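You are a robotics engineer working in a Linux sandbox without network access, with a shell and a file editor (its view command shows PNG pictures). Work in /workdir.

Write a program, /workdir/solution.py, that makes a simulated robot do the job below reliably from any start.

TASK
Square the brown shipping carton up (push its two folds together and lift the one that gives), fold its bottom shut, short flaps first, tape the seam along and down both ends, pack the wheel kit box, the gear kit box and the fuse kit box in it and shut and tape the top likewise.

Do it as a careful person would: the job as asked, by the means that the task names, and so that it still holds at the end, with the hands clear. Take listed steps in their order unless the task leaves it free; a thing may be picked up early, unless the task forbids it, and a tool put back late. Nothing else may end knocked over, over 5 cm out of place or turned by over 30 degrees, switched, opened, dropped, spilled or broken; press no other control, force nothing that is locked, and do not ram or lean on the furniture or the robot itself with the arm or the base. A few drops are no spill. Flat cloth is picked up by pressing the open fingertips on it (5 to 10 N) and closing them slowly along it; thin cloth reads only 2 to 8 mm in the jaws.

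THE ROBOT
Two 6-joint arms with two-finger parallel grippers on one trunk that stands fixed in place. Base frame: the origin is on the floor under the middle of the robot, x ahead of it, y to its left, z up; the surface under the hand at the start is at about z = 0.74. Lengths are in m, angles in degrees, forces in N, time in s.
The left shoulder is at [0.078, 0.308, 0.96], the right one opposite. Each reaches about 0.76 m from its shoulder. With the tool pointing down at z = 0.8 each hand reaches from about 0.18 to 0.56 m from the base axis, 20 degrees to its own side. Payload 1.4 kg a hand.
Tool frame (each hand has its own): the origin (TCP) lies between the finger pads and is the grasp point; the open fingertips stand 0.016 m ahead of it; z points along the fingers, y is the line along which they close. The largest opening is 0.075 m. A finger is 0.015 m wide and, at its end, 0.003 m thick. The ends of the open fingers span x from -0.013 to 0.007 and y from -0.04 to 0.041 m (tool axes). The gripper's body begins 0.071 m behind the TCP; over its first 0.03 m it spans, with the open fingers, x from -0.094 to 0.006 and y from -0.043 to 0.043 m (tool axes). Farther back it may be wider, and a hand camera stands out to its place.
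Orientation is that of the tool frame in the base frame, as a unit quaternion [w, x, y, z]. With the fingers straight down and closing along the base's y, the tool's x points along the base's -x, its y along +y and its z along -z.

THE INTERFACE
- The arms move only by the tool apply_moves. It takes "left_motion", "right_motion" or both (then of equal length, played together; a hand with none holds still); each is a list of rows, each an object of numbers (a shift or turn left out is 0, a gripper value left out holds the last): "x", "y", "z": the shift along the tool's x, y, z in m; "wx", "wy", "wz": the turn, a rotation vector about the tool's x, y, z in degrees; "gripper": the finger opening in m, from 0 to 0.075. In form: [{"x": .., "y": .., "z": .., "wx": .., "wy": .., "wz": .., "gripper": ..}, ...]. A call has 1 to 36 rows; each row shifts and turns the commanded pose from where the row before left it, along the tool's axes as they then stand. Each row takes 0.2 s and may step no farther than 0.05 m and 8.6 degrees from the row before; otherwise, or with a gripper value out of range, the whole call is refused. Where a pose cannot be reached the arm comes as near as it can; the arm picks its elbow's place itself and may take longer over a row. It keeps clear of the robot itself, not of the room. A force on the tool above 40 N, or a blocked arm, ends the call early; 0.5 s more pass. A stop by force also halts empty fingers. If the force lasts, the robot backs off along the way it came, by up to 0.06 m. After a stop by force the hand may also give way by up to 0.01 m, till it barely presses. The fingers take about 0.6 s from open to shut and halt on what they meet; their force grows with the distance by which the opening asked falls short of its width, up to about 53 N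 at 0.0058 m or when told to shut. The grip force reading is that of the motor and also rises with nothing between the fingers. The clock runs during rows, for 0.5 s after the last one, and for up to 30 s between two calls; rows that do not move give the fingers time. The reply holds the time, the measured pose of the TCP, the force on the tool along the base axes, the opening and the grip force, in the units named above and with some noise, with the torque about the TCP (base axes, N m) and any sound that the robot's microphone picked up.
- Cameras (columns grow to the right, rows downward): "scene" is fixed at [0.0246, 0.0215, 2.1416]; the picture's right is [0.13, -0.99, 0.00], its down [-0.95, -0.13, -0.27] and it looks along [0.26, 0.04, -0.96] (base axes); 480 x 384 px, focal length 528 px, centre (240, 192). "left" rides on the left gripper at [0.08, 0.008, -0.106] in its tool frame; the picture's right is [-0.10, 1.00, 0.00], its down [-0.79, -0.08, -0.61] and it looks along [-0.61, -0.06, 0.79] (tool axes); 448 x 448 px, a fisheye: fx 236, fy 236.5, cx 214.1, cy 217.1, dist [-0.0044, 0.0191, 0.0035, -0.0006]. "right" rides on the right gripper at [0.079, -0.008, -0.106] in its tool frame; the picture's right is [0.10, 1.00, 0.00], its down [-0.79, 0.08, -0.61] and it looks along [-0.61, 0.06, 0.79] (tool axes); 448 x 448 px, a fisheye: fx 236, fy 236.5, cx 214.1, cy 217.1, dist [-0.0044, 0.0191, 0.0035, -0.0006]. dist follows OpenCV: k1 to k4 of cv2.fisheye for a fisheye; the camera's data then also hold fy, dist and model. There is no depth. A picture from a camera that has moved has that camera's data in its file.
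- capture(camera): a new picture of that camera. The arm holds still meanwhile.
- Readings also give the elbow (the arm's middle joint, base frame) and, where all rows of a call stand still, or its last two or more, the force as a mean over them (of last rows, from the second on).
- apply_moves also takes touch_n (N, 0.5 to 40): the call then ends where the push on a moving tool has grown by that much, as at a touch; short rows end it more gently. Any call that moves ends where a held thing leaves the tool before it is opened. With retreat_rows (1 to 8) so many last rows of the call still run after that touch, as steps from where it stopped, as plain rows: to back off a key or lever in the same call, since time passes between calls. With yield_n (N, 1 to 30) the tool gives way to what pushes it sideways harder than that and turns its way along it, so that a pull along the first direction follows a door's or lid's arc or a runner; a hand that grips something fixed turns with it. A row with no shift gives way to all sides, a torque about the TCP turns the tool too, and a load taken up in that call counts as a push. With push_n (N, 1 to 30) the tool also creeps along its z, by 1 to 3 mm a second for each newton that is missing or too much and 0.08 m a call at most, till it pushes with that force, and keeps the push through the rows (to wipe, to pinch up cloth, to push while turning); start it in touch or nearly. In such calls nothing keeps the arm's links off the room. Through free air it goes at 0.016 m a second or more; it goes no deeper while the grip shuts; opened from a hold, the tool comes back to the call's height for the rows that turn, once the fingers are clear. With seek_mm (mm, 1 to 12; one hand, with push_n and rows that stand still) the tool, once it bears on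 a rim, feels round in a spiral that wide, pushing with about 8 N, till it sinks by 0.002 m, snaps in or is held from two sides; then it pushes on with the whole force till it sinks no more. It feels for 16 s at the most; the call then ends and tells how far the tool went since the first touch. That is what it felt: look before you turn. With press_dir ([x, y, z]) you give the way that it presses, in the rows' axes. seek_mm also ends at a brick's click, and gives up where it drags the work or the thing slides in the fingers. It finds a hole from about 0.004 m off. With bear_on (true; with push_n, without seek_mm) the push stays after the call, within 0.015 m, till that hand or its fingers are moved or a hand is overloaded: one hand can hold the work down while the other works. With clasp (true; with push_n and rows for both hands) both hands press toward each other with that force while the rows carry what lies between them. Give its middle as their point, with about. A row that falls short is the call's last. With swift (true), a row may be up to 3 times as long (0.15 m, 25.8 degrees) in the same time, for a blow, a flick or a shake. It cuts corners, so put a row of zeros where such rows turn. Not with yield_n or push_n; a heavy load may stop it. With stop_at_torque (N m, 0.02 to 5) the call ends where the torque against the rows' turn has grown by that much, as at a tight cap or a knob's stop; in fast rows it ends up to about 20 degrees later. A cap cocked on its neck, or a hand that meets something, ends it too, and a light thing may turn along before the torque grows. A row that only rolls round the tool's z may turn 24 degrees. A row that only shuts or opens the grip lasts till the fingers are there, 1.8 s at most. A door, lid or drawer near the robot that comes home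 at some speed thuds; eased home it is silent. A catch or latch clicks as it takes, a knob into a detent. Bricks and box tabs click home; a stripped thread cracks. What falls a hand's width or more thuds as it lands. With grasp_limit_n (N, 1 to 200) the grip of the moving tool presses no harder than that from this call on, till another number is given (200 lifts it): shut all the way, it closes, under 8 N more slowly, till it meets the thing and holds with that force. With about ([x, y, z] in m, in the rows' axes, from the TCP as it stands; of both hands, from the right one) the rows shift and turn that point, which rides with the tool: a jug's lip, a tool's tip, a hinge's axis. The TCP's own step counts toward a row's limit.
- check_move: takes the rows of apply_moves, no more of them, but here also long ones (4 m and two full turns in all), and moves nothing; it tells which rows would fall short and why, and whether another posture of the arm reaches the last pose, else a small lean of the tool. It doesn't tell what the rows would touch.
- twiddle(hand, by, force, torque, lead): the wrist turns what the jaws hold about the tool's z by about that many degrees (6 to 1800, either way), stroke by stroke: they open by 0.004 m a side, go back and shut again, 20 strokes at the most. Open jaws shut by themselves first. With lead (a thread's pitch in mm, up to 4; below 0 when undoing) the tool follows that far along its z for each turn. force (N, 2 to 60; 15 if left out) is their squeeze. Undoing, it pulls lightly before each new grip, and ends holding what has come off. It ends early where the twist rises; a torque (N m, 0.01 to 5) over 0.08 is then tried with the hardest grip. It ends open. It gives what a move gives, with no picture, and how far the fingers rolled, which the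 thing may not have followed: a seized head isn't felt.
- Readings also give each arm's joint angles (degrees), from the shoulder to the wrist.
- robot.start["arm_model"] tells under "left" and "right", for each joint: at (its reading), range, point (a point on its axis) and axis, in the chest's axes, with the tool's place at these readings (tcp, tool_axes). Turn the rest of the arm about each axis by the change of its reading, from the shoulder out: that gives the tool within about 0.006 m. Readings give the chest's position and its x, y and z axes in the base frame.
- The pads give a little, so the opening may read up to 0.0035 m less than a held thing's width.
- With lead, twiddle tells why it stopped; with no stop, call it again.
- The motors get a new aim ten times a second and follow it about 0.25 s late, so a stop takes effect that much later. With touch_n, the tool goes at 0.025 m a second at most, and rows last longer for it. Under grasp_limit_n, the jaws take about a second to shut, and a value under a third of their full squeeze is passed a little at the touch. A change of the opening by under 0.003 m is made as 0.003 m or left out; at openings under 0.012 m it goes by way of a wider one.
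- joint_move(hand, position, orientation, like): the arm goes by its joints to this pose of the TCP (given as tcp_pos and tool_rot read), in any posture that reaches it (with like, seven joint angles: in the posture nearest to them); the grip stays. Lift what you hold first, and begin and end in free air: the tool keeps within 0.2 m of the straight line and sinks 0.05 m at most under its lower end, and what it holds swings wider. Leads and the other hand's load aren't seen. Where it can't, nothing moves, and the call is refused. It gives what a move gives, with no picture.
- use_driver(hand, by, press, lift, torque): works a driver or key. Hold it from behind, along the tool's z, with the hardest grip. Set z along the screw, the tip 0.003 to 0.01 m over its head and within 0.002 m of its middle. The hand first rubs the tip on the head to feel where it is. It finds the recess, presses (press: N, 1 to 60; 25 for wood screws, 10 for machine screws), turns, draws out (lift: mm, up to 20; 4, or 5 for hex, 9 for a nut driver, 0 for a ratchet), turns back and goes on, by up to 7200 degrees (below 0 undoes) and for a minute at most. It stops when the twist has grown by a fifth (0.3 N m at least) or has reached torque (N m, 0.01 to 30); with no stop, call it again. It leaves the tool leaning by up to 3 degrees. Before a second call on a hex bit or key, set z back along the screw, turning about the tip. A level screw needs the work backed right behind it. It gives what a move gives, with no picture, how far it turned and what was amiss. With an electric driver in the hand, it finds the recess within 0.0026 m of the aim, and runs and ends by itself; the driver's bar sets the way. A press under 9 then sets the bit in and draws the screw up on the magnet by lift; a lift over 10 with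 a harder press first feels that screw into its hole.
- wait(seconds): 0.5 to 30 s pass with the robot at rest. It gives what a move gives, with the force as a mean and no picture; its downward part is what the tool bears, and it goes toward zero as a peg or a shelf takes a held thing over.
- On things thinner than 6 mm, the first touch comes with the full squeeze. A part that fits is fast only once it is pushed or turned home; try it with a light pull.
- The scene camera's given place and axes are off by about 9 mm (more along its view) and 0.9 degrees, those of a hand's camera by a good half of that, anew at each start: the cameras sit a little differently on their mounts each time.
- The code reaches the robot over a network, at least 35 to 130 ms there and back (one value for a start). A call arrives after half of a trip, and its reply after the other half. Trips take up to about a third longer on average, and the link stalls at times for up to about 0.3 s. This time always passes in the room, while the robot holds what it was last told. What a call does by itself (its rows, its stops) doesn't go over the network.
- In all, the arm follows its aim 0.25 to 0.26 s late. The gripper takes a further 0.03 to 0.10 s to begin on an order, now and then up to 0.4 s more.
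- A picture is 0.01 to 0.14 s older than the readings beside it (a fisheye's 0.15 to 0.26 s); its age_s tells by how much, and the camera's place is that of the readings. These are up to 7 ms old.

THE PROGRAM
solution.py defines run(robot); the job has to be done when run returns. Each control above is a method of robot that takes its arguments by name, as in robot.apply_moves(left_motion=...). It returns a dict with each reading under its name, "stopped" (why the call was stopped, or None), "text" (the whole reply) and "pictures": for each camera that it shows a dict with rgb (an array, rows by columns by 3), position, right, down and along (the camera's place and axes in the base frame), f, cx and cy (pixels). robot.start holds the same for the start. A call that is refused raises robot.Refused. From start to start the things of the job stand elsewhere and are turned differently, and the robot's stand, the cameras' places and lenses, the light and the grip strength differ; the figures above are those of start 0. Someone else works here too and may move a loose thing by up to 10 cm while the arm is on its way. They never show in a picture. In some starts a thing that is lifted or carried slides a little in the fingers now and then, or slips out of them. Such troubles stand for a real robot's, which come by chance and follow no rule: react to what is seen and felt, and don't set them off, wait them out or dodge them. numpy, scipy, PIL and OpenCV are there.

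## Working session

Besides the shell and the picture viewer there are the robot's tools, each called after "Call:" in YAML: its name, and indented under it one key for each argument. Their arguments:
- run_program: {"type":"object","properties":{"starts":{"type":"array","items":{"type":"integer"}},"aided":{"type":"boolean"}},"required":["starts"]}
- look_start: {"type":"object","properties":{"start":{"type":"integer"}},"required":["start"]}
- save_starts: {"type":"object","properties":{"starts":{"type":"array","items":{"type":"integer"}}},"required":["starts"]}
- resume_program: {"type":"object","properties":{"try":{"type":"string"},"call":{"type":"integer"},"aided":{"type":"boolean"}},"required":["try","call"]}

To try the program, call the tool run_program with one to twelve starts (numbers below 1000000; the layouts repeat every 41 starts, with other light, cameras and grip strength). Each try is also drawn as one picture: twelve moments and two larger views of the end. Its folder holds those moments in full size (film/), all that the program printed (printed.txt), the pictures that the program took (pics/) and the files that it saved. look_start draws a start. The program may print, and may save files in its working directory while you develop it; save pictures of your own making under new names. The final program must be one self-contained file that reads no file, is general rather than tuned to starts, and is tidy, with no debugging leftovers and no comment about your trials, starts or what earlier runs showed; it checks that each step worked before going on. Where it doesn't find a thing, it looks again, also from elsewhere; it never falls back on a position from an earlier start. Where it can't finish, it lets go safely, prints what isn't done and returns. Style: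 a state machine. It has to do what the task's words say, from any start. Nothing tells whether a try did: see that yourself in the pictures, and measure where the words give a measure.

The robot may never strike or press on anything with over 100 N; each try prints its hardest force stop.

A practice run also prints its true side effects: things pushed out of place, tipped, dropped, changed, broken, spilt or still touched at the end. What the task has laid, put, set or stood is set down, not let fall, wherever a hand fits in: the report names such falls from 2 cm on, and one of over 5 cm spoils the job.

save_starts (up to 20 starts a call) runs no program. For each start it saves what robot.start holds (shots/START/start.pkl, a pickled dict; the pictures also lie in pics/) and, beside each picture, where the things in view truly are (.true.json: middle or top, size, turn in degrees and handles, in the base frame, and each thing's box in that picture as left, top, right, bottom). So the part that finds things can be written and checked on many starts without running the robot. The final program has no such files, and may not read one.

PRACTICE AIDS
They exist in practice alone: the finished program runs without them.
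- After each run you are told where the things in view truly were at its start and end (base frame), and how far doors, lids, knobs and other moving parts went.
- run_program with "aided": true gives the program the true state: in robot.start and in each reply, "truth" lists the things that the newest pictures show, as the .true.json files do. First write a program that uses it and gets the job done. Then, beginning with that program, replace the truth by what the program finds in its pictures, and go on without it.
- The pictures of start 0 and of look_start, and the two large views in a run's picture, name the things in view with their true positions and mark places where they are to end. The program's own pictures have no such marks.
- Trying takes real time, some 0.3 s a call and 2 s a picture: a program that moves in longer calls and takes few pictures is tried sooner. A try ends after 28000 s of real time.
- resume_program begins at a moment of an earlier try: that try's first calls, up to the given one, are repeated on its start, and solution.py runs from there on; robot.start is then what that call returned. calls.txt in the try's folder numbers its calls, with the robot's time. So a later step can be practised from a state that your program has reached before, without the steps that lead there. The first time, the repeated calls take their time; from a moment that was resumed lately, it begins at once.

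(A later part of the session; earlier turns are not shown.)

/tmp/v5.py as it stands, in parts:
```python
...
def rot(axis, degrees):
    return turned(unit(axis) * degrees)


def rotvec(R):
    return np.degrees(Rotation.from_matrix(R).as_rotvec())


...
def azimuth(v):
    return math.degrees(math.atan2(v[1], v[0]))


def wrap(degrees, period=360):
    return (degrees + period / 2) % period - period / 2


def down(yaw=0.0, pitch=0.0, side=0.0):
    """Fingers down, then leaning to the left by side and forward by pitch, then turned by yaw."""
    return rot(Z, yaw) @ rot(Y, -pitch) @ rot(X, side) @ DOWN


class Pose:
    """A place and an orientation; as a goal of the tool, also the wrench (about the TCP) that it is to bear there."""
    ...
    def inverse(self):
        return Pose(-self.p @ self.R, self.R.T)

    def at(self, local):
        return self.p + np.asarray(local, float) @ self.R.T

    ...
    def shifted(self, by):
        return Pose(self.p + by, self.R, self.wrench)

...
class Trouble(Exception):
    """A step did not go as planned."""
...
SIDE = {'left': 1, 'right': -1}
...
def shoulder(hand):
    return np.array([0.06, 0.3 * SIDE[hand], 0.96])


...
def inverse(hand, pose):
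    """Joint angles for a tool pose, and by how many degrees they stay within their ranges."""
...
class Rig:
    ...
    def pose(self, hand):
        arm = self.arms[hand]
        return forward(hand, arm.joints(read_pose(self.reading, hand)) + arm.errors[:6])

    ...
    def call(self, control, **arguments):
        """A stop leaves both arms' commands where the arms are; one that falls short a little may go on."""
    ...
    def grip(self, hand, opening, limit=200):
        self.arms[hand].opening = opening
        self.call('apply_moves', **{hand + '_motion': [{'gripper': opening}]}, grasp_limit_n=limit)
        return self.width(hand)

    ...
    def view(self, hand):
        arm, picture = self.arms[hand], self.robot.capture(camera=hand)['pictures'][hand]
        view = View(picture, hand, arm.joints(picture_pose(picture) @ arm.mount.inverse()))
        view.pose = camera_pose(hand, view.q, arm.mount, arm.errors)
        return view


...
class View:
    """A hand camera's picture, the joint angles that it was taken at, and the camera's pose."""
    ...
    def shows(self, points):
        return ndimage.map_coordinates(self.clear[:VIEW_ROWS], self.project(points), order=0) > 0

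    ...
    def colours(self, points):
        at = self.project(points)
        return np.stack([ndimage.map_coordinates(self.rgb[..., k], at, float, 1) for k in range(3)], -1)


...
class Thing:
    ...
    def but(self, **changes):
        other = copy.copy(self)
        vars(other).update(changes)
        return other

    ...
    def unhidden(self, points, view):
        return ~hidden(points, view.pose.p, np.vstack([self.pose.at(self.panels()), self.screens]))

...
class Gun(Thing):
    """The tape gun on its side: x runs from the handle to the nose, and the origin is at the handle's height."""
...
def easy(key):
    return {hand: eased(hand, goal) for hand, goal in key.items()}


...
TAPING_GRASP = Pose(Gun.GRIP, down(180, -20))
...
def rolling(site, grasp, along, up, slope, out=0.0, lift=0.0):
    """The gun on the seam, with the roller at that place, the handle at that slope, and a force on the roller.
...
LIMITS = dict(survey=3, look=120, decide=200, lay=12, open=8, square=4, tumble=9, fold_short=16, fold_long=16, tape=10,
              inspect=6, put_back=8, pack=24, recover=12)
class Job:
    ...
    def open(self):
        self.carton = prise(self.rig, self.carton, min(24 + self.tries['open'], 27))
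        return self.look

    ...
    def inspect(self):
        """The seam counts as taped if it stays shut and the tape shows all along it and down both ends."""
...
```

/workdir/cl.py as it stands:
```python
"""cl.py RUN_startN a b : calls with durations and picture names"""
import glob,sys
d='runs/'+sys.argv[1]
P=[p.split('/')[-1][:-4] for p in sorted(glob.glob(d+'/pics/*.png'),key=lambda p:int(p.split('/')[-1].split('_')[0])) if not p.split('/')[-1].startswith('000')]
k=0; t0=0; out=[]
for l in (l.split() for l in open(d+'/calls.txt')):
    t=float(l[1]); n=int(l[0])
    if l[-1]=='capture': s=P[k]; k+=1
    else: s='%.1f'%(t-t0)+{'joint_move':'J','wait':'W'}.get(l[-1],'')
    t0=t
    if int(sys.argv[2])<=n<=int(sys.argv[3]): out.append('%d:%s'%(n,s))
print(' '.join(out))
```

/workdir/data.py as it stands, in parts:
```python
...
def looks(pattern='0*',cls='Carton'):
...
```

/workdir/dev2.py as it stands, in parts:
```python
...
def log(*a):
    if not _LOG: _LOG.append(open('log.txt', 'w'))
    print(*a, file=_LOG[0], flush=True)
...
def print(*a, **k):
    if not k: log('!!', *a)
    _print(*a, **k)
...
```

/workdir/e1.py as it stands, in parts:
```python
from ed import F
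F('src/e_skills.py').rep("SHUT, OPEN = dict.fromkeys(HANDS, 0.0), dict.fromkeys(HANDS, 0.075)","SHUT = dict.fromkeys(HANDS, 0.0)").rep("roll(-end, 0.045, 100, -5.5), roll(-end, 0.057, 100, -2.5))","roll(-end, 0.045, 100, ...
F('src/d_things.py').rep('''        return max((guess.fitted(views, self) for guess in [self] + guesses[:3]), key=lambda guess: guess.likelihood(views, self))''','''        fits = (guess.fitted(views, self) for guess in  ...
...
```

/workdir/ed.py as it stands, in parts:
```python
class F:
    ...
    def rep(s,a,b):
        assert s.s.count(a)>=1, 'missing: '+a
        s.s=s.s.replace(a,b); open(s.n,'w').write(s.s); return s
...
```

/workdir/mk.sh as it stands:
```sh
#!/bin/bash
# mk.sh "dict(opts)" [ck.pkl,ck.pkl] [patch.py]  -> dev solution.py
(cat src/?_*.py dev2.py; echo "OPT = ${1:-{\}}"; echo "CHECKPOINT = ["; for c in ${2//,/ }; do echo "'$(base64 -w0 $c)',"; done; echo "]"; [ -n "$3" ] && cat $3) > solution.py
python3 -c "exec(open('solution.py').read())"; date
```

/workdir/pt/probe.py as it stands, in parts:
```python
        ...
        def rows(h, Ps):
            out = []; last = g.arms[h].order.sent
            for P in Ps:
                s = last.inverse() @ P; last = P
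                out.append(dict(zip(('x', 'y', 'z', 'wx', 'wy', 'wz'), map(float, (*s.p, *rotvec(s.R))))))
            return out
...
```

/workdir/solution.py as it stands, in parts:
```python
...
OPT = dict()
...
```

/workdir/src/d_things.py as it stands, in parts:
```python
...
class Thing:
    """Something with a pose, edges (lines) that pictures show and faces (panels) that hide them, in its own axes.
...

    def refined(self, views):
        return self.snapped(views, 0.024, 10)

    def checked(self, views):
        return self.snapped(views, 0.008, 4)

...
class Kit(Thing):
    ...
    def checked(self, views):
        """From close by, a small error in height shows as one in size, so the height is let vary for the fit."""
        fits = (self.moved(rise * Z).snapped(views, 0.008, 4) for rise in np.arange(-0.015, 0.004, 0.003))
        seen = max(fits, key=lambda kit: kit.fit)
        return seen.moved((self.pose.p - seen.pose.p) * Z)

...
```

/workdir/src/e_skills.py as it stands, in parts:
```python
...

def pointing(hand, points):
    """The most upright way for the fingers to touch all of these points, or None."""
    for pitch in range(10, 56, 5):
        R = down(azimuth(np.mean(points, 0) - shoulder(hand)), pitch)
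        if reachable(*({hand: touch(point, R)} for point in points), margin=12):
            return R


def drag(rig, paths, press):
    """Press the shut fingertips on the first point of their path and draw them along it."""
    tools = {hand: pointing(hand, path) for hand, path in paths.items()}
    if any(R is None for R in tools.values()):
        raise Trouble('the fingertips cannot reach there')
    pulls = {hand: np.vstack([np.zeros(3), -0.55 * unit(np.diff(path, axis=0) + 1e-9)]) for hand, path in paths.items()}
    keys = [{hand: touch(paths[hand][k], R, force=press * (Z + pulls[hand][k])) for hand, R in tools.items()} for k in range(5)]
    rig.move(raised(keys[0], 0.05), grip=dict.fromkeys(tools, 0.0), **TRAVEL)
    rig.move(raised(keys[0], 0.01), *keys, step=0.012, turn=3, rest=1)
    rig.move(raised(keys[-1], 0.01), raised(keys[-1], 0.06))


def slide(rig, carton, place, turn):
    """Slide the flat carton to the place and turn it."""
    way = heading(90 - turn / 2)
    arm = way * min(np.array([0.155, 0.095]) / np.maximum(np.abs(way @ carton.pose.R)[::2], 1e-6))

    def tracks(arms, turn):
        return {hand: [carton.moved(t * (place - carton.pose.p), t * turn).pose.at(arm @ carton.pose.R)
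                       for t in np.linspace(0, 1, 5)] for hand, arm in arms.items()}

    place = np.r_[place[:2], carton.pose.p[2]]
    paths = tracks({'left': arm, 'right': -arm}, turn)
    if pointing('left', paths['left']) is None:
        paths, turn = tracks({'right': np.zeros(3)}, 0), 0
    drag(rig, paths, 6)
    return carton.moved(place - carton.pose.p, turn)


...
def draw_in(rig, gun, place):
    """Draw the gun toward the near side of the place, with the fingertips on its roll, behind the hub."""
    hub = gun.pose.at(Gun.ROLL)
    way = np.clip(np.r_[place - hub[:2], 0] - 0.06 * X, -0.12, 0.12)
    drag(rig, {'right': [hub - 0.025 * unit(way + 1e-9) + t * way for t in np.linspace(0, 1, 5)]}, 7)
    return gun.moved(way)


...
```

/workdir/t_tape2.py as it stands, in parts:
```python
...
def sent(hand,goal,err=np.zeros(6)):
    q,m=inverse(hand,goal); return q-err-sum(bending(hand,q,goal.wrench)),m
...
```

```bash
cd /workdir && sed -n '/^class Kit/,/^class Gun/p' src/d_things.py; sed -n '/def edges/,/^def /p' src/c_calib.py | head -60; sed -n '/^def down/,/^def /p' src/a_arms.py; grep -n "JOINT_RANGE =" -A1 src/a_arms.py; ls *.py | tr '\n' ' '
```

```text
class Kit(Thing):
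    """A small box with a white label on its top; its pose is that of its foot, its seat its place in the row on the mat."""
    spacing, period, squeeze, weight, rise, CENTRE = 0.005, 180, 22, 1.0, 0.15, (0, 0, 0)

    def __init__(self, name, size, hue, seat):
        super().__init__(Pose([0, 0, TABLE + 0.008], np.eye(3)))
        self.name, self.size, self.width, self.hue, self.seat = name, size, size[1], hue, seat * X

    def outline(self):
        length, width, height = self.size
        return np.vstack([ring(rectangle(length - rim, width - rim, height)) for rim in (0, 0.009)])

    def lines(self):
        top, foot = rectangle(*self.size), rectangle(*self.size[:2], 0)
        return np.vstack([self.outline(), ring(foot), np.stack([foot, top], 1)])

    def panels(self):
        top, foot = ring(rectangle(*self.size)), ring(rectangle(*self.size[:2], 0))
        return np.vstack([np.hstack([top, foot[:, ::-1]]), top[None, :, 0]])

    def headed(self, yaw):
        """The same box, with that of its ends in front which is nearer to this direction."""
        return self.moved(0, 180) if abs(wrap(self.yaw - yaw)) > 90 else self

    def checked(self, views):
        """From close by, a small error in height shows as one in size, so the height is let vary for the fit."""
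        fits = (self.moved(rise * Z).snapped(views, 0.008, 4) for rise in np.arange(-0.015, 0.004, 0.003))
        seen = max(fits, key=lambda kit: kit.fit)
        return seen.moved((self.pose.p - seen.pose.p) * Z)

    def likeness(self, views):
        """Grows with the share of its top's rim that has its colour, in the light that its white label shows."""
        length, width, height = self.size
        rim, label = (dotted(self.pose.at(ring(rectangle(length - inset, width - inset, height))), self.spacing)[0]
                      for inset in (0.004, 0.02))
        tints = [np.zeros((1, 3))]
        for view in views:
            colours, whites = (view.colours(spots[view.shows(spots) & self.unhidden(spots, view)]) for spots in (rim, label))
            if len(whites):
                tints.append(colours / (np.percentile(whites, 85, 0) + 1))
        hue, saturation, _ = cv2.cvtColor(np.vstack(tints)[None].astype(np.float32), cv2.COLOR_RGB2HSV)[0].T
        return 0.2 + np.mean((np.abs(wrap(hue - self.hue)) < 30) & (saturation > 0.25))


class Gun(Thing):
    def edges(self):
        """For each direction and pixel, how much more a step or line runs that way than by chance: sharp, blurred."""
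        light = np.log(self.rgb[:VIEW_ROWS].astype(np.float32) + 12)
        image = light @ np.array([[1 / 3, 1, 0], [1 / 3, -1, 1], [1 / 3, 0, -1]], np.float32)
        y, x = np.mgrid[-8:9, -8:9]
        maps = []
        for way in np.arange(WAYS) * 180 / WAYS:
            along, across = x * cos(way) + y * sin(way), y * cos(way) - x * sin(way)
            bell = np.exp(-along ** 2 / 24 - across ** 2 / 2)
            kernels = bell * across, bell * (across ** 2 - np.average(across ** 2, weights=bell))
            maps.append(np.sqrt(sum(cv2.filter2D(image, -1, 2 * k / np.abs(k).sum()) ** 2 for k in kernels).sum(2)))
        maps = np.array(maps) / (0.04 + 1.3 * cv2.GaussianBlur(np.max(maps, 0), (0, 0), 3))
        maps = (maps - 0.35) * self.clear[:VIEW_ROWS]
        return maps, np.array([cv2.GaussianBlur(layer, (0, 0), 2) for layer in maps])

    def shows(self, points):
        return ndimage.map_coordinates(self.clear[:VIEW_ROWS], self.project(points), order=0) > 0

    def crossing(self, points, directions):
        """For edges through the points: their pixels, the number of the way that they run, and their normals."""
        at = self.project(points)
        angle = np.arctan2(*(self.project(points + 1e-3 * directions) - at))
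        return at, np.round(angle * WAYS / np.pi) % WAYS, np.array([np.cos(angle), -np.sin(angle)])

    def sample(self, way, at, rough=False):
        return ndimage.map_coordinates(self.edges[rough], np.broadcast_arrays(way, *at), order=0 if rough else 1)

    def support(self, points, directions, shifts=0.0, rough=False):
        """How well the picture bears out edges that run through the (slightly shifted) points in the directions."""
        return self.sample(self.crossing(*np.broadcast_arrays(points, directions))[1], self.project(points + shifts), rough)

    def colours(self, points):
        at = self.project(points)
        return np.stack([ndimage.map_coordinates(self.rgb[..., k], at, float, 1) for k in range(3)], -1)


def camera_pose(hand, q, mount, errors):
def down(yaw=0.0, pitch=0.0, side=0.0):
    """Fingers down, then leaning to the left by side and forward by pitch, then turned by yaw."""
    return rot(Z, yaw) @ rot(Y, -pitch) @ rot(X, side) @ DOWN


class Pose:
    """A place and an orientation; as a goal of the tool, also the wrench (about the TCP) that it is to bear there."""

    def __init__(self, p, R, wrench=None):
        self.p, self.R = np.asarray(p, float), R
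        self.wrench = np.zeros(6) if wrench is None else wrench

    def __matmul__(self, other):
        return Pose(self.at(other.p), self.R @ other.R, (other.wrench.reshape(2, 3) @ self.R.T).ravel())

    def key(self, **goals):
        """The hands' goals, given in these axes, in those of the base."""
        return {hand: self @ goal for hand, goal in goals.items()}

    def inverse(self):
        return Pose(-self.p @ self.R, self.R.T)

    def at(self, local):
        return self.p + np.asarray(local, float) @ self.R.T

    def local(self, points):
        return (points - self.p) @ self.R

    def loaded(self, point, force):
        return Pose(self.p, self.R, self.wrench + np.r_[force, np.cross(point - self.p, force)])

    def shifted(self, by):
        return Pose(self.p + by, self.R, self.wrench)

    def free(self):
        return Pose(self.p, self.R)

    def toward(self, other, t):
        return Pose(self.p + t * (other.p - self.p), self.R @ turned(t * rotvec(self.R.T @ other.R)),
                    self.wrench + t * (other.wrench - self.wrench))


class Trouble(Exception):
    """A step did not go as planned."""


# ---------------------------------------------------------------- the arms

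HANDS = ('left', 'right')
SIDE = {'left': 1, 'right': -1}
TIP = (0, 0, 0.016)
JOINT_RANGE = np.array([[-148, 148], [-88, 118], [29, 174], [-87.5, 87.5], [3, 177], [-117, 117]])
UPPER_ARM, FOREARM, FOREARM_BEND, WRIST = 0.264, 0.25224, 13.76, 0.0738
HAND = np.array([0.044, 0.0, 0.1667])
HAND_WEIGHT, HAND_CENTRE = 12.0, (-0.035, 0, -0.125)
SOFTNESS = np.degrees(1 / np.array([70.0, 68.0, 65.0, 13.0, 12.0, 10.0]))  # of the motors, degrees per N m
GIVE = np.array([0.07, 0.07, 0.07, 1.0, 1.0, 1.0])  # behind the motors, unseen in the readings
FRICTION = np.array([0.36, 0.95, 0.95, 1.05, 0.85, 0.82])  # degrees by which a moving joint trails
PLAY = np.array([0.15, 0.05, 0.0, 0.2, 0.26, 0.38])
SAG = np.array([0.0, 0.0, 0.25, 0.0, 0.0, 0.0])


def shoulder(hand):
114:JOINT_RANGE = np.array([[-148, 148], [-88, 118], [29, 174], [-87.5, 87.5], [3, 177], [-117, 117]])
115-UPPER_ARM, FOREARM, FOREARM_BEND, WRIST = 0.264, 0.25224, 13.76, 0.0738
camlib.py check.py check2.py cl.py core.py cr.py data.py dev.py dev2.py dry.py dry2.py e1.py ed.py geo.py geo2.py geo3.py insp.py insp_lib.py kin.py lib.py lib0.py lib1.py mkck.py mkinsp.py mkinsp2.py show.py solution.py starts.py t_anchor.py t_any.py t_ba.py t_brace.py t_cal.py t_cal2.py t_camerr.py t_car.py t_clasp.py t_design.py t_edge.py t_find.py t_fit.py t_gauge.py t_gun.py t_gunfit.py t_hand.py t_hand2.py t_hist.py t_hov.py t_in.py t_kit.py t_lag.py t_reach.py t_scan.py t_see.py t_self.py t_shift.py t_stance.py t_stand.py t_stand2.py t_stiff.py t_strip.py t_strip2.py t_strip3.py t_strip4.py t_sur.py t_table.py t_tape.py t_tape2.py t_tape3.py t_tape4.py t_tape5.py t_z.py tools_view.py zoom.py 
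```

```bash
cd /workdir && export OMP_NUM_THREADS=1 && cat > t_red.py <<'EOF'
import glob,sys,pickle
for _f in sorted(glob.glob('src/?_*.py')): exec(compile(open(_f).read(),_f,'exec'))
def load(d):
    if not d: return None
    c=globals()[d['cls']]; t=c.__new__(c); vars(t).update({k:v for k,v in d.items() if k!='cls'}); t.pose=Pose(*d['pose']); return t
def unview(d):
    v=View.__new__(View); v.rgb=cv2.imdecode(np.frombuffer(d['png'],np.uint8),1); v.hand,v.q,v.pose,v.focal,v.centre,v.lens=d['hand'],d['q'],Pose(d['p'],d['R']),d['focal'],d['centre'],d['lens']; return v
def hs(gun,views):
    spots=gun.pose.at(np.linspace((-0.145,-0.017,0.012),(-0.035,-0.017,0.012),16))
    C=np.vstack([v.colours(spots[v.shows(spots)&gun.unhidden(spots,v)]) for v in views]+[np.ones((1,3))])
    return cv2.cvtColor(C[None].astype(np.float32),cv2.COLOR_RGB2HSV)[0].T
if __name__=='__main__':
  for f in sorted(glob.glob('runs/0[78]*/looks.pkl'))[::3]+['runs/087_start209/looks.pkl']:
    L=[l for l in pickle.load(open(f,'rb')) if l['prior']['cls']=='Gun' and l['how']=='refined' and l['views'] and l['seen']]
    for l in L[:1]+L[-1:]:
        views=[unview(v) for v in l['views']]; g=load(l['true'] or l['seen']); h,s,v=hs(g,views)
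        hub=g.pose.at(Gun.ROLL); red=[]
        for a in range(0,360,4):
            h2,s2,_=hs(g.but(pose=Pose(hub,rot(Z,a))@g.pose.shifted(-hub)),views); red.append(((np.abs(wrap(h2))<12)&(s2>0.5)).sum())
        print(f[5:17],l['n'],len(h)-1,'h',np.percentile(wrap(h),[20,50,80]).round(),'s',np.percentile(s,[20,50,80]).round(2),'red',red[0],'best',4*np.argmax(red),max(red),'else',max(red[6:-6]))
EOF
python3 t_red.py
```

```text
070_start64/ 156 16 h [3. 3. 4.] s [0.52 0.63 0.65] red 14 best 356 16 else 0
070_start64/ 169 16 h [3. 3. 4.] s [0.56 0.63 0.64] red 16 best 0 16 else 0
071_start142 147 16 h [4. 6. 8.] s [0.36 0.43 0.59] red 5 best 356 16 else 0
071_start142 556 16 h [3. 4. 8.] s [0.37 0.53 0.69] red 9 best 352 14 else 0
071_start83/ 146 16 h [2. 2. 3.] s [0.6  0.65 0.66] red 16 best 0 16 else 0
071_start83/ 274 48 h [29. 32. 36.] s [0.13 0.34 0.36] red 0 best 344 25 else 17
071_start91/ 146 16 h [-0.  1.  1.] s [0.55 0.6  0.62] red 16 best 0 16 else 0
071_start91/ 146 16 h [-0.  1.  1.] s [0.55 0.6  0.62] red 16 best 0 16 else 0
071_start99/ 147 16 h [2. 3. 3.] s [0.58 0.63 0.65] red 16 best 0 16 else 0
071_start99/ 699 16 h [3. 3. 3.] s [0.58 0.63 0.66] red 16 best 0 16 else 0
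074_start91/ 146 16 h [0. 1. 2.] s [0.55 0.6  0.62] red 16 best 0 16 else 0
074_start91/ 219 16 h [0. 0. 1.] s [0.52 0.59 0.62] red 16 best 0 16 else 0
078_start161 145 16 h [3. 4. 4.] s [0.66 0.69 0.7 ] red 16 best 0 16 else 0
078_start161 158 16 h [3. 3. 4.] s [0.67 0.68 0.7 ] red 16 best 0 16 else 0
084_start164 139 16 h [2. 2. 3.] s [0.57 0.63 0.64] red 16 best 0 16 else 0
084_start164 207 16 h [2. 2. 3.] s [0.58 0.64 0.65] red 16 best 0 16 else 0
084_start173 139 16 h [4. 4. 5.] s [0.63 0.67 0.68] red 16 best 0 16 else 0
084_start173 207 16 h [4. 4. 5.] s [0.63 0.68 0.69] red 16 best 0 16 else 0
084_start184 147 16 h [2. 2. 3.] s [0.62 0.67 0.67] red 16 best 0 16 else 0
084_start184 215 16 h [2. 2. 3.] s [0.64 0.68 0.68] red 16 best 0 16 else 0
087_start209 467 13 h [19. 20. 21.] s [0.51 0.52 0.54] red 0 best 72 11 else 11
087_start209 557 16 h [6. 6. 7.] s [0.4  0.49 0.52] red 4 best 4 14 else 0
```

```bash
cd /workdir && export OMP_NUM_THREADS=1 && cat ed.py | head -20 && python3 - <<'EOF'
from ed import F
f=F('src/e_skills.py')
f.rep('''def pointing(hand, points):
    """The most upright way for the fingers to touch all of these points, or None."""
    for pitch in range(10, 56, 5):
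        R = down(azimuth(np.mean(points, 0) - shoulder(hand)), pitch)
''','''def pointing(hand, points, flattest):
    """The most upright way for the fingers to touch all of these points, or None. A hand held flat lies on its side,
    which keeps its camera off the table."""
    for pitch in range(10, flattest + 1, 5):
        R = down(azimuth(np.mean(points, 0) - shoulder(hand)), pitch) @ rot(Z, 90 * SIDE[hand] * (pitch > 55))
''')
f.rep('def drag(rig, paths, press):','def drag(rig, paths, press, flattest=55):')
f.rep('{hand: pointing(hand, path) for','{hand: pointing(hand, path, flattest) for')
f.rep("if pointing('left', paths['left']) is None:","if pointing('left', paths['left'], 55) is None:")
f.rep("t * way for t in np.linspace(0, 1, 5)]}, 7)","t * way for t in np.linspace(0, 1, 5)]}, 7, 75)")
f=F('src/d_things.py')
f.rep('''    def refined(self, views):
        """After a slip it may stand on its edge, with the side that it should lie on to its left."""
        seen = Thing.refined(self.but(on_edge=False), views)
''','''    def redness(self, views):
        """How many spots along its handle look red."""
        spots = self.pose.at(np.linspace((-0.145, -0.017, 0.012), (-0.035, -0.017, 0.012), 16))
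        colours = np.vstack([np.ones((1, 3))] + [view.colours(spots[view.shows(spots)]) for view in views])
        hue, saturation, _ = cv2.cvtColor(colours[None].astype(np.float32), cv2.COLOR_RGB2HSV)[0].T
        return np.sum((np.abs(wrap(hue)) < 12) & (saturation > 0.4))

    def swung(self, views):
        """Itself, turned about its roll if the red handle shows elsewhere, since the roll's edges fit any way round."""
        hub = self.pose.at(self.ROLL)
        others = (self.but(pose=Pose(hub, rot(Z, angle)) @ self.pose.shifted(-hub)) for angle in range(0, 360, 4))
        other = max(others, key=lambda gun: gun.redness(views))
        return other.checked(views) if other.redness(views) > 2 * self.redness(views) + 6 else self

    def found(self, views):
        return Thing.found(self.but(on_edge=False), views).swung(views)

    def refined(self, views):
        """After a slip it may stand on its edge, with the side that it should lie on to its left."""
        seen = Thing.refined(self.but(on_edge=False), views)
        seen = seen.swung(views) if seen.fit > self.sure else seen
''')
EOF
cat > t_red2.py <<'EOF'
from t_red import *
import multiprocessing
def go(f):
    out=[]
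    L=[l for l in pickle.load(open(f,'rb')) if l['prior']['cls']=='Gun' and l['how'] in('refined','found') and l['views'] and l['seen']]
    for l in L:
        views=[unview(v) for v in l['views']]; s=load(l['seen']); t=load(l['true'])
        if s.on_edge or s.fit<s.sure: continue
        w=s.swung(views)
        if w is not s: out.append('%s %d %s seen %s y%.0f f%.2f -> %s y%.0f f%.2f true %s'%(f[5:17],l['n'],l['how'],s.pose.p.round(3),s.yaw,s.fit,w.pose.p.round(3),w.yaw,w.fit,t and (t.pose.p.round(3),round(t.yaw),t.tilt)))
    return len(L),out
if __name__=='__main__':
    R=multiprocessing.Pool(2).map(go,sorted(glob.glob('runs/0[678]*/looks.pkl')))
    print(sum(r[0] for r in R)); print('\n'.join(o for r in R for o in r[1]))
EOF
time python3 t_red2.py
```

```text
class F:
    def __init__(s,name): s.n='/workdir/'+name; s.s=open(s.n).read()
    def rep(s,a,b):
        assert s.s.count(a)>=1, 'missing: '+a
        s.s=s.s.replace(a,b); open(s.n,'w').write(s.s); return s
    def cut(s,a,b,new):
        i=s.s.index(a); j=s.s.index(b,i+1) if b else len(s.s); s.s=s.s[:i]+new+s.s[j:]; open(s.n,'w').write(s.s); return s
369
087_start209 467 found seen [ 0.78  -0.339  0.765] y-120 f0.54 -> [ 0.787 -0.41   0.765] y102 f0.68 true None
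087_start209 477 refined seen [ 0.787 -0.343  0.765] y-131 f0.55 -> [ 0.788 -0.412  0.765] y103 f0.69 true (array([ 0.783, -0.426,  0.765]), 103, 0)
087_start209 487 refined seen [ 0.785 -0.343  0.765] y-130 f0.52 -> [ 0.786 -0.412  0.765] y103 f0.65 true (array([ 0.783, -0.426,  0.765]), 103, 0)
087_start209 497 refined seen [ 0.78  -0.34   0.765] y-120 f0.53 -> [ 0.788 -0.412  0.765] y103 f0.69 true (array([ 0.783, -0.426,  0.765]), 103, 0)
087_start209 507 refined seen [ 0.781 -0.34   0.765] y-121 f0.54 -> [ 0.789 -0.411  0.765] y103 f0.69 true (array([ 0.783, -0.426,  0.765]), 103, 0)
087_start209 517 refined seen [ 0.78  -0.34   0.765] y-120 f0.53 -> [ 0.787 -0.411  0.765] y103 f0.68 true (array([ 0.783, -0.426,  0.765]), 103, 0)
087_start209 527 refined seen [ 0.781 -0.341  0.765] y-121 f0.54 -> [ 0.788 -0.412  0.765] y103 f0.69 true (array([ 0.783, -0.426,  0.765]), 103, 0)
087_start209 537 refined seen [ 0.779 -0.341  0.765] y-118 f0.53 -> [ 0.789 -0.412  0.765] y103 f0.70 true (array([ 0.783, -0.426,  0.765]), 103, 0)
087_start209 547 refined seen [ 0.777 -0.34   0.765] y-117 f0.51 -> [ 0.788 -0.412  0.765] y103 f0.68 true (array([ 0.783, -0.426,  0.765]), 103, 0)
087_start209 557 refined seen [ 0.777 -0.34   0.765] y-116 f0.50 -> [ 0.787 -0.412  0.765] y103 f0.67 true (array([ 0.783, -0.426,  0.765]), 103, 0)
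real	0m9.862s
user	0m9.280s
sys	0m1.838s
```

```bash
cd /workdir && export OMP_NUM_THREADS=1 && cat > pt/drop.py <<'EOF'
LIMITS.update(tape=40, recover=50, look=300, fold_long=60)
_tape0 = tape
DROPS = list(OPT.get('drops', []))
def tape(rig, carton):
    if not DROPS: return _tape0(rig, carton)
    t = DROPS.pop(0); log('DROP', t)
    goal = easy(rolling(carton.site, TAPING_GRASP, -0.18, 0.15, 90))['right']
    path = rig.path([{'right': goal}], 0.04, 6, True)['right']; k = max(1, round(t * len(path)))
    orders = rig.arms['right'].orders(path)[1:]; rows = []; arm = rig.arms['right']
    for i, order in enumerate(orders[:k + 2]):
        step, arm.order = arm.order.sent.inverse() @ order.sent, order
        rows.append(dict(zip(('x', 'y', 'z', 'wx', 'wy', 'wz', 'gripper'), map(float, (*step.p, *rotvec(step.R), 0.0 if i < k else 0.05)))))
    rig.call('apply_moves', right_motion=rows, swift=True)
    rig.grip('right', 0.0)
    raise Trouble('dropped')
EOF
cat pt/far.py pt/drop.py > /tmp/p.py; ./mk.sh "dict(drops=[0.2,0.4,0.6,0.8,0.95,0.3,0.5])" "" /tmp/p.py
```

```text
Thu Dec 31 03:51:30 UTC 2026
```

Call:
resume_program:
  try: "085_start209"
  call: 455
  aided: true

```text
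start 209: the program ran to its end; ended at 2417 s after 571 calls; force stops 0; side effects: none; picture: runs/088_start209/film.png
truly, at the start (base frame, m): brown shipping carton middle [0.508, -0.215, 0.742], turned -91.0 degrees; wheel kit box middle [0.475, 0.135, 0.765], turned -90.0 degrees; brown shipping carton inside top [0.463, -0.215, 0.818], turned -91.0 degrees; gear kit box middle [0.567, 0.135, 0.768], turned -90.0 degrees; fuse kit box middle [0.387, 0.135, 0.762], turned -90.0 degrees; oak board middle [0.4, 0.39, 0.865], turned -90.0 degrees; brown shipping carton left bottom flap middle [0.423, -0.179, 0.748], turned to 0.0 degrees (shut 90.0, open 0.0); brown shipping carton front bottom flap middle [0.419, -0.214, 0.742], turned to 0.0 degrees (shut 90.0, open 0.0); brown shipping carton left wall middle [0.508, -0.18, 0.748], turned to 2.0 degrees (shut 90.0, open 0.0); brown shipping carton back bottom flap middle [0.417, -0.364, 0.751], turned to 0.0 degrees (shut 90.0, open 0.0); battery lead middle [0.494, 0.573, 0.854], turned -90.0 degrees; brown shipping carton back wall middle [0.506, -0.365, 0.751], turned to 178.0 degrees (shut 90.0, open 0.0); sanding block middle [0.56, 0.35, 0.865], turned -90.0 degrees; battery lead middle [0.53, 0.573, 0.854], turned -90.0 degrees; brown shipping carton left top flap middle [0.593, -0.181, 0.748], turned to 0.0 degrees (shut 90.0, open 0.0); brown shipping carton front top flap middle [0.597, -0.216, 0.742], turned to 0.0 degrees (shut 90.0, open 0.0)
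truly, at the end (base frame, m): brown shipping carton middle [0.492, -0.094, 0.792], turned -53.0 degrees; gear kit box middle [0.404, -0.167, 0.767], turned -44.0 degrees; brown shipping carton back top flap middle [0.396, -0.172, 0.866], turned to 53.2 degrees (shut 90.0, open 0.0); brown shipping carton left top flap middle [0.388, -0.084, 0.84], turned to 88.2 degrees (shut 90.0, open 0.0); brown shipping carton front top flap middle [0.468, -0.113, 0.866], turned to 53.3 degrees (shut 90.0, open 0.0); brown shipping carton right top flap middle [0.476, -0.201, 0.84], turned to 88.1 degrees (shut 90.0, open 0.0); brown shipping carton left wall middle [0.364, -0.054, 0.792], turned to 88.7 degrees (shut 90.0, open 0.0); brown shipping carton back wall middle [0.372, -0.19, 0.792], turned to 91.3 degrees (shut 90.0, open 0.0); brown shipping carton right wall middle [0.5, -0.231, 0.792], turned to 88.7 degrees (shut 90.0, open 0.0); brown shipping carton right bottom flap middle [0.476, -0.201, 0.745], turned to 89.7 degrees (shut 90.0, open 0.0); order board middle [0.475, 0.135, 0.744], turned -90.0 degrees; red tape gun middle [0.443, -0.535, 0.767], turned 156.0 degrees; carton leaflet middle [0.744, -0.015, 0.873], turned -86.0 degrees
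truly, parts that move: brown shipping carton left bottom flap turns from 90 (shut) to 0 (open) degrees: 0 at the start, 0 to 0 on the way, 0 at the end; brown shipping carton front bottom flap turns from 90 (shut) to 0 (open) degrees: 0 at the start, 0 to 0 on the way, 0 at the end; brown shipping carton left wall turns from 90 (shut) to 0 (open) degrees: 2 at the start, 2 to 89.2 on the way, 88.7 at the end; brown shipping carton back bottom flap turns from 90 (shut) to 0 (open) degrees: 0 at the start, 0 to 90 on the way, 90 at the end; brown shipping carton back wall turns from 90 (shut) to 0 (open) degrees: 178 at the start, 90.8 to 178 on the way, 91.3 at the end; brown shipping carton left top flap turns from 90 (shut) to 0 (open) degrees: 0 at the start, 0 to 90 on the way, 88.2 at the end; brown shipping carton front top flap turns from 90 (shut) to 0 (open) degrees: 0 at the start, 0 to 90.3 on the way, 53.3 at the end; brown shipping carton back top flap turns from 90 (shut) to 0 (open) degrees: 53.2 at the start, 53.2 to 90.3 on the way, 53.2 at the end
tape: stopped in row 26 (right hand): the arm was blocked (hand on something outside); the commanded pose is now the measured one
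tape: stopped in row 21 (right hand): the arm was blocked (hand on something outside); the commanded pose is now the measured one
tape: dropped
tape: dropped
tape: the tape gun is not to be seen
tape: the tape gun is not to be seen
tape: the tape gun is not to be seen
tape: the tape gun is not to be seen
tape: the tape gun is not to be seen
tape: the tape gun is not to be seen
tape: the tape gun is not to be seen
tape: the tape gun is not to be seen
tape: the tape gun is not to be seen
tape: the tape gun is not to be seen
tape: the tape gun is not to be seen
tape: the tape gun is not to be seen
tape: the tape gun is not to be seen
tape: the tape gun is not to be seen
tape: the tape gun is not to be seen
tape: the tape gun is not to be seen
tape: the tape gun is not to be seen
tape: the tape gun is not to be seen
tape: the tape gun is not to be seen
tape: the tape gun is not to be seen
tape: the tape gun is not to be seen
tape: the tape gun is not to be seen
tape: the tape gun is not to be seen
tape: the tape gun is not to be seen
tape: the tape gun is not to be seen
tape: the tape gun is not to be seen
tape: the tape gun is not to be seen
tape: the tape gun is not to be seen
tape: the tape gun is not to be seen
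tape: the tape gun is not to be seen
tape: the tape gun is not to be seen
tape: the tape gun is not to be seen
tape: the tape gun is not to be seen
tape: the tape gun is not to be seen
tape: the tape gun is not to be seen
tape: the tape gun is not to be seen
Not done: shutting and taping its top, putting the tape gun back
```

```bash
cd /workdir; grep -v "hold_shut\|views_of\|withdraw\|r car\|== fold_long" runs/088_start209/log.txt | cut -c1-150 | awk 'NR<=95'
```

```text
== tape #462 t1022
  r tap [0.783 -0.426 0.765] y103 e[-72 -116] -15 fit0.14
  f tap [0.783 -0.426 0.765] y103 e[4 16] -1 fit0.68
  c tap [0.783 -0.426 0.765] y103 e[4 16] -1 fit0.68
  . #468 drag:7 r p[0.784 -0.355 0.833] e[-4 3 -2] er[1 1 -1] F[1 1 2] ff[0 0 0] g0
   >> #469 stopped in row 26 (right hand): the arm was blocked (hand on something outside); the commanded pose is now the measured one
  . #469 drag:8 r p[0.662 -0.493 0.783] e[-6 -14 -2] er[-1 -1 -2] F[0 1 0] ff[3 3 7] g0
!! tape: stopped in row 26 (right hand): the arm was blocked (hand on something outside); the commanded pose is now the measured one
== recover #469 t1046
== tape #476 t1056
  r tap [0.706 -0.524 0.765] y152 e[56 114] -57 fit0.23
  f tap [0.706 -0.524 0.765] y152 e[12 14] 2 fit0.68
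  c tap [0.706 -0.524 0.765] y152 e[12 14] 2 fit0.68
  . #482 drag:7 r p[0.702 -0.507 0.841] e[-3 -3 6] er[0 0 -1] F[-10 2 0] ff[0 0 0] g0
   >> #483 stopped in row 21 (right hand): the arm was blocked (hand on something outside); the commanded pose is now the measured one
  . #483 drag:8 r p[0.591 -0.506 0.791] e[7 -6 6] er[-2 -2 1] F[0 0 -1] ff[4 0 7] g0
!! tape: stopped in row 21 (right hand): the arm was blocked (hand on something outside); the commanded pose is now the measured one
== recover #483 t1079
== tape #490 t1089
  r tap [0.595 -0.516 0.765] y153 e[169 31] 26 fit0.27
  f tap [0.595 -0.516 0.765] y153 e[13 11] 1 fit0.65
  c tap [0.595 -0.516 0.765] y153 e[13 11] 1 fit0.65
  . #496 drag:7 r p[0.598 -0.502 0.845] e[4 -3 10] er[-1 -1 0] F[1 0 1] ff[0 0 0] g0
  . #497 drag:8 r p[0.489 -0.504 0.794] e[14 -6 9] er[-1 -4 0] F[8 0 10] ff[4 0 7] g0
  . #498 drag:9 r p[0.480 -0.499 0.844] e[5 -1 -1] er[0 -1 0] F[-2 0 -2] ff[0 0 0] g0
  r tap [0.483 -0.517 0.765] y154 e[16 9] 1 fit0.74
  . #501 take:2 r p[0.547 -0.513 0.824] e[-9 3 -1] er[1 2 0] F[1 0 1] ff[0 0 0] g75
  . #502 take:3 r p[0.558 -0.517 0.814] e[1 -1 4] er[0 0 0] F[0 -1 2] ff[0 0 0] g75
  c tap [0.483 -0.517 0.765] y154 e[15 8] 1 fit0.58
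  . #504 take:7 r p[0.557 -0.518 0.753] e[1 -1 3] er[0 0 0] F[0 0 2] ff[0 0 0] g75
  . #506 move_gun:8 r p[0.474 -0.561 0.774] e[3 -2 12] er[-1 -1 1] F[-11 6 1] ff[0 0 -4] g22
  . #507 lower:3 r p[0.473 -0.561 0.774] e[2 -2 14] er[0 -1 0] F[-6 3 0] ff[0 0 -4] g22
  . #508 lower:4 r p[0.473 -0.559 0.774] e[2 0 24] er[0 -1 0] F[3 -1 14] ff[0 0 2] g22
  . #510 release:4 r p[0.471 -0.562 0.783] e[-1 -3 -2] er[-1 0 -1] F[0 0 -3] ff[0 0 0] g58
  . #511 release:5 r p[0.474 -0.563 0.823] e[2 -4 -2] er[-1 0 -1] F[-1 0 -2] ff[0 0 0] g58
  r tap [0.490 -0.515 0.765] y44 e[15 7] 0 fit0.75
  . #514 take:2 r p[0.483 -0.552 0.827] e[-2 -1 2] er[-1 0 1] F[0 0 1] ff[0 0 0] g75
  . #515 take:3 r p[0.486 -0.553 0.813] e[1 -2 3] er[0 0 -1] F[1 0 3] ff[0 0 0] g75
  c tap [0.490 -0.515 0.765] y44 e[14 9] 1 fit0.73
  . #517 take:7 r p[0.484 -0.551 0.753] e[0 -2 3] er[0 0 0] F[0 1 2] ff[0 0 0] g75
  . #519 tape:7 r p[0.486 -0.522 0.947] e[3 -3 -3] er[-1 0 0] F[0 0 -6] ff[0 0 -4] g22
DROP 0.2
   >> #520 thud
!! tape: dropped
== recover #521 t1154
== tape #525 t1163
  r tap [0.538 -0.511 0.765] y25 e[28 13] 6 fit0.35
  f tap [0.538 -0.511 0.765] y25 e[16 10] 1 fit0.64
  c tap [0.538 -0.511 0.765] y25 e[16 10] 1 fit0.64
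  . #531 take:2 r p[0.517 -0.536 0.827] e[-3 1 3] er[0 0 -2] F[-11 5 -1] ff[0 0 0] g75
  . #532 take:3 r p[0.520 -0.538 0.813] e[0 -2 4] er[0 0 0] F[-2 1 2] ff[0 0 0] g75
  c tap [0.538 -0.511 0.765] y25 e[14 11] 0 fit0.68
  . #534 take:7 r p[0.518 -0.537 0.752] e[0 -2 3] er[0 0 0] F[1 0 2] ff[0 0 0] g75
  . #536 move_gun:8 r p[0.529 -0.546 0.771] e[2 -4 10] er[-1 -1 -1] F[-13 7 -4] ff[0 0 -4] g22
  . #537 lower:3 r p[0.527 -0.545 0.767] e[0 -3 7] er[-1 0 0] F[-13 8 -4] ff[0 0 -4] g22
  . #538 lower:4 r p[0.525 -0.544 0.753] e[-2 -2 4] er[0 0 0] F[-2 0 4] ff[0 0 2] g22
  . #540 release:4 r p[0.527 -0.545 0.780] e[1 -4 -4] er[-1 0 0] F[0 0 -2] ff[0 0 0] g58
  . #541 release:5 r p[0.528 -0.544 0.820] e[1 -3 -4] er[0 0 0] F[10 -6 2] ff[0 0 0] g58
  r tap [0.538 -0.515 0.765] y36 e[15 9] 1 fit0.73
  . #544 take:2 r p[0.527 -0.547 0.828] e[0 -1 3] er[-1 0 1] F[0 0 2] ff[0 0 0] g75
  . #545 take:3 r p[0.529 -0.548 0.812] e[2 -2 2] er[0 0 -1] F[1 -1 2] ff[0 0 0] g75
  c tap [0.538 -0.515 0.765] y36 e[13 10] 1 fit0.77
  . #547 take:7 r p[0.527 -0.547 0.753] e[1 -1 3] er[0 0 0] F[1 -1 3] ff[0 0 0] g75
  . #549 tape:7 r p[0.528 -0.517 0.948] e[3 -2 -2] er[-1 0 0] F[0 0 -7] ff[0 0 -4] g22
DROP 0.4
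   >> #550 thud
!! tape: dropped
== recover #551 t1212
== tape #555 t1220
  r tap [0.538 -0.643 0.763] y156 tilt176 e[35 358] -61 fit0.15
  f tap [0.538 -0.643 0.763] y156 tilt176 e[28 18] -9 fit0.32
  c tap [0.538 -0.643 0.763] y156 tilt176 e[28 18] -9 fit0.32
  . #561 drag:7 r p[0.541 -0.630 0.836] e[-7 1 1] er[1 1 0] F[0 -2 1] ff[0 0 0] g0
  . #562 drag:8 r p[0.446 -0.526 0.799] e[18 -10 14] er[-3 -4 0] F[3 -5 9] ff[3 -3 7] g0
  . #563 drag:9 r p[0.432 -0.519 0.847] e[5 -3 2] er[-1 -1 -1] F[0 0 -2] ff[0 0 0] g0
  r tap [0.443 -0.535 0.763] y156 tilt176 e[21 12] -18 fit0.24
  f tap [0.443 -0.535 0.763] y156 tilt176 e[21 12] -18 fit0.24
  c tap [0.443 -0.535 0.763] y156 tilt176 e[21 12] -18 fit0.24
  r tap [0.443 -0.535 0.763] y156 tilt176 e[19 14] -18 fit0.18
  f tap [0.443 -0.535 0.763] y156 tilt176 e[19 15] -18 fit0.18
  c tap [0.443 -0.535 0.763] y156 tilt176 e[19 15] -18 fit0.18
  r tap [0.443 -0.535 0.763] y156 tilt176 e[20 14] -16 fit0.18
  f tap [0.443 -0.535 0.763] y156 tilt176 e[20 14] -17 fit0.18
  c tap [0.443 -0.535 0.763] y156 tilt176 e[20 15] -16 fit0.18
!! tape: the tape gun is not to be seen
== recover #569 t1256
== tape #573 t1266
  r tap [0.443 -0.535 0.763] y156 tilt176 e[23 15] -17 fit0.24
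  f tap [0.443 -0.535 0.763] y156 tilt176 e[23 15] -18 fit0.24
  c tap [0.443 -0.535 0.763] y156 tilt176 e[23 15] -17 fit0.24
  r tap [0.443 -0.535 0.763] y156 tilt176 e[22 16] -16 fit0.19
  f tap [0.443 -0.535 0.763] y156 tilt176 e[22 16] -16 fit0.20
  c tap [0.443 -0.535 0.763] y156 tilt176 e[22 16] -16 fit0.20
  r tap [0.443 -0.535 0.763] y156 tilt176 e[22 15] -16 fit0.19
  f tap [0.443 -0.535 0.763] y156 tilt176 e[22 15] -17 fit0.18
```

```bash
cd /workdir && for r in 06 07 08; do for d in runs/${r}*_start*; do n=$(wc -l < $d/calls.txt); s=$(grep -h "left the tool\|slipped" $d/printed.txt 2>/dev/null | cut -c1-34 | sort | uniq -c | tr -s ' ' | tr '\n' ';'); [ -n "$s" ] && echo "$d $n $s"; done; done; echo; for r in 074 075 076 077 081 085; do echo -n "$r: $(ls -d runs/${r}_* 2>/dev/null | wc -l)  "; done; echo
```

```text
runs/064_start53 489  1 tape: stopped in row 1 (right hand;
runs/064_start64 296  1 tape: stopped in row 7 (right hand;
runs/071_start83 277  1 tape: stopped in row 1 (right hand;
runs/071_start91 217  1 recover: stopped in row 3 (right h;
runs/071_start93 530  1 pack: stopped in row 6 (right hand;
runs/071_start95 552  1 tape: stopped in row 7 (right hand;
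runs/076_start123 500  1 pack: stopped in row 5 (right hand;
runs/076_start145 540  1 pack: stopped in row 7 (left hand); 1 pack: stopped in row 8 (left hand);
runs/076_start147 560  1 tape: stopped in row 8 (right hand;
runs/076_start157 569  1 pack: stopped in row 8 (left hand); 2 tape: stopped in row 8 (right hand;
runs/077_start174 593  1 pack: stopped in row 6 (right hand; 1 pack: stopped in row 9 (right hand;
runs/077_start197 569  1 pack: stopped in row 6 (right hand; 1 put_back: stopped in row 9 (right ;
runs/081_start169 528  1 pack: stopped in row 6 (left hand);
runs/081_start177 648  1 pack: stopped in row 6 (right hand; 1 pack: stopped in row 7 (right hand;
runs/081_start181 514  1 tape: stopped in row 7 (right hand;
runs/081_start188 541  1 put_back: stopped in row 8 (right ; 1 put_back: stopped in row 9 (right ;
runs/084_start177 416  1 pack: stopped in row 6 (right hand;
runs/085_start209 527  1 tape: stopped in row 9 (right hand;

074: 1  075: 1  076: 12  077: 12  081: 12  085: 12  
```

```bash
cd /workdir && export OMP_NUM_THREADS=1 && python3 cl.py 088_start209 466 470; python3 cl.py 088_start209 555 568; ls runs/088_start209/film | head -20; python3 - <<'EOF'
import inspect, tools_view
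print(inspect.getsource(tools_view.grid))
EOF
```

```text
00_1015s.png
01_1129s.png
02_1188s.png
03_1322s.png
04_1395s.png
05_1550s.png
06_1632s.png
07_1813s.png
08_1912s.png
09_2127s.png
10_2243s.png
11_2417s.png
def grid(paths,out,cols=3,s=1.0,crop=None,labels=None):
    ims=[]
    for i,p in enumerate(paths):
        im=cv2.imread(p) if isinstance(p,str) else p
        if crop: im=im[crop[1]:crop[3],crop[0]:crop[2]]
        im=cv2.resize(im,None,fx=s,fy=s,interpolation=cv2.INTER_CUBIC if s>1 else cv2.INTER_AREA)
        l=labels[i] if labels else (p[-22:] if isinstance(p,str) else str(i))
        cv2.putText(im,str(l),(3,14),0,0.45,(0,0,0),3);cv2.putText(im,str(l),(3,14),0,0.45,(0,255,255),1)
        ims.append(im)
    h=max(i.shape[0] for i in ims); w=max(i.shape[1] for i in ims)
    rows=(len(ims)+cols-1)//cols
    G=np.zeros((rows*h,cols*w,3),np.uint8)
    for i,im in enumerate(ims):
        r,c=divmod(i,cols); G[r*h:r*h+im.shape[0],c*w:c*w+im.shape[1]]=im
    cv2.imwrite(out,G)
Traceback (most recent call last):
  File "/workdir/cl.py", line 8, in <module>
    if l[-1]=='capture': s=P[k]; k+=1
                           ~^^^
IndexError: list index out of range
Traceback (most recent call last):
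  File "/workdir/cl.py", line 8, in <module>
    if l[-1]=='capture': s=P[k]; k+=1
                           ~^^^
IndexError: list index out of range
```

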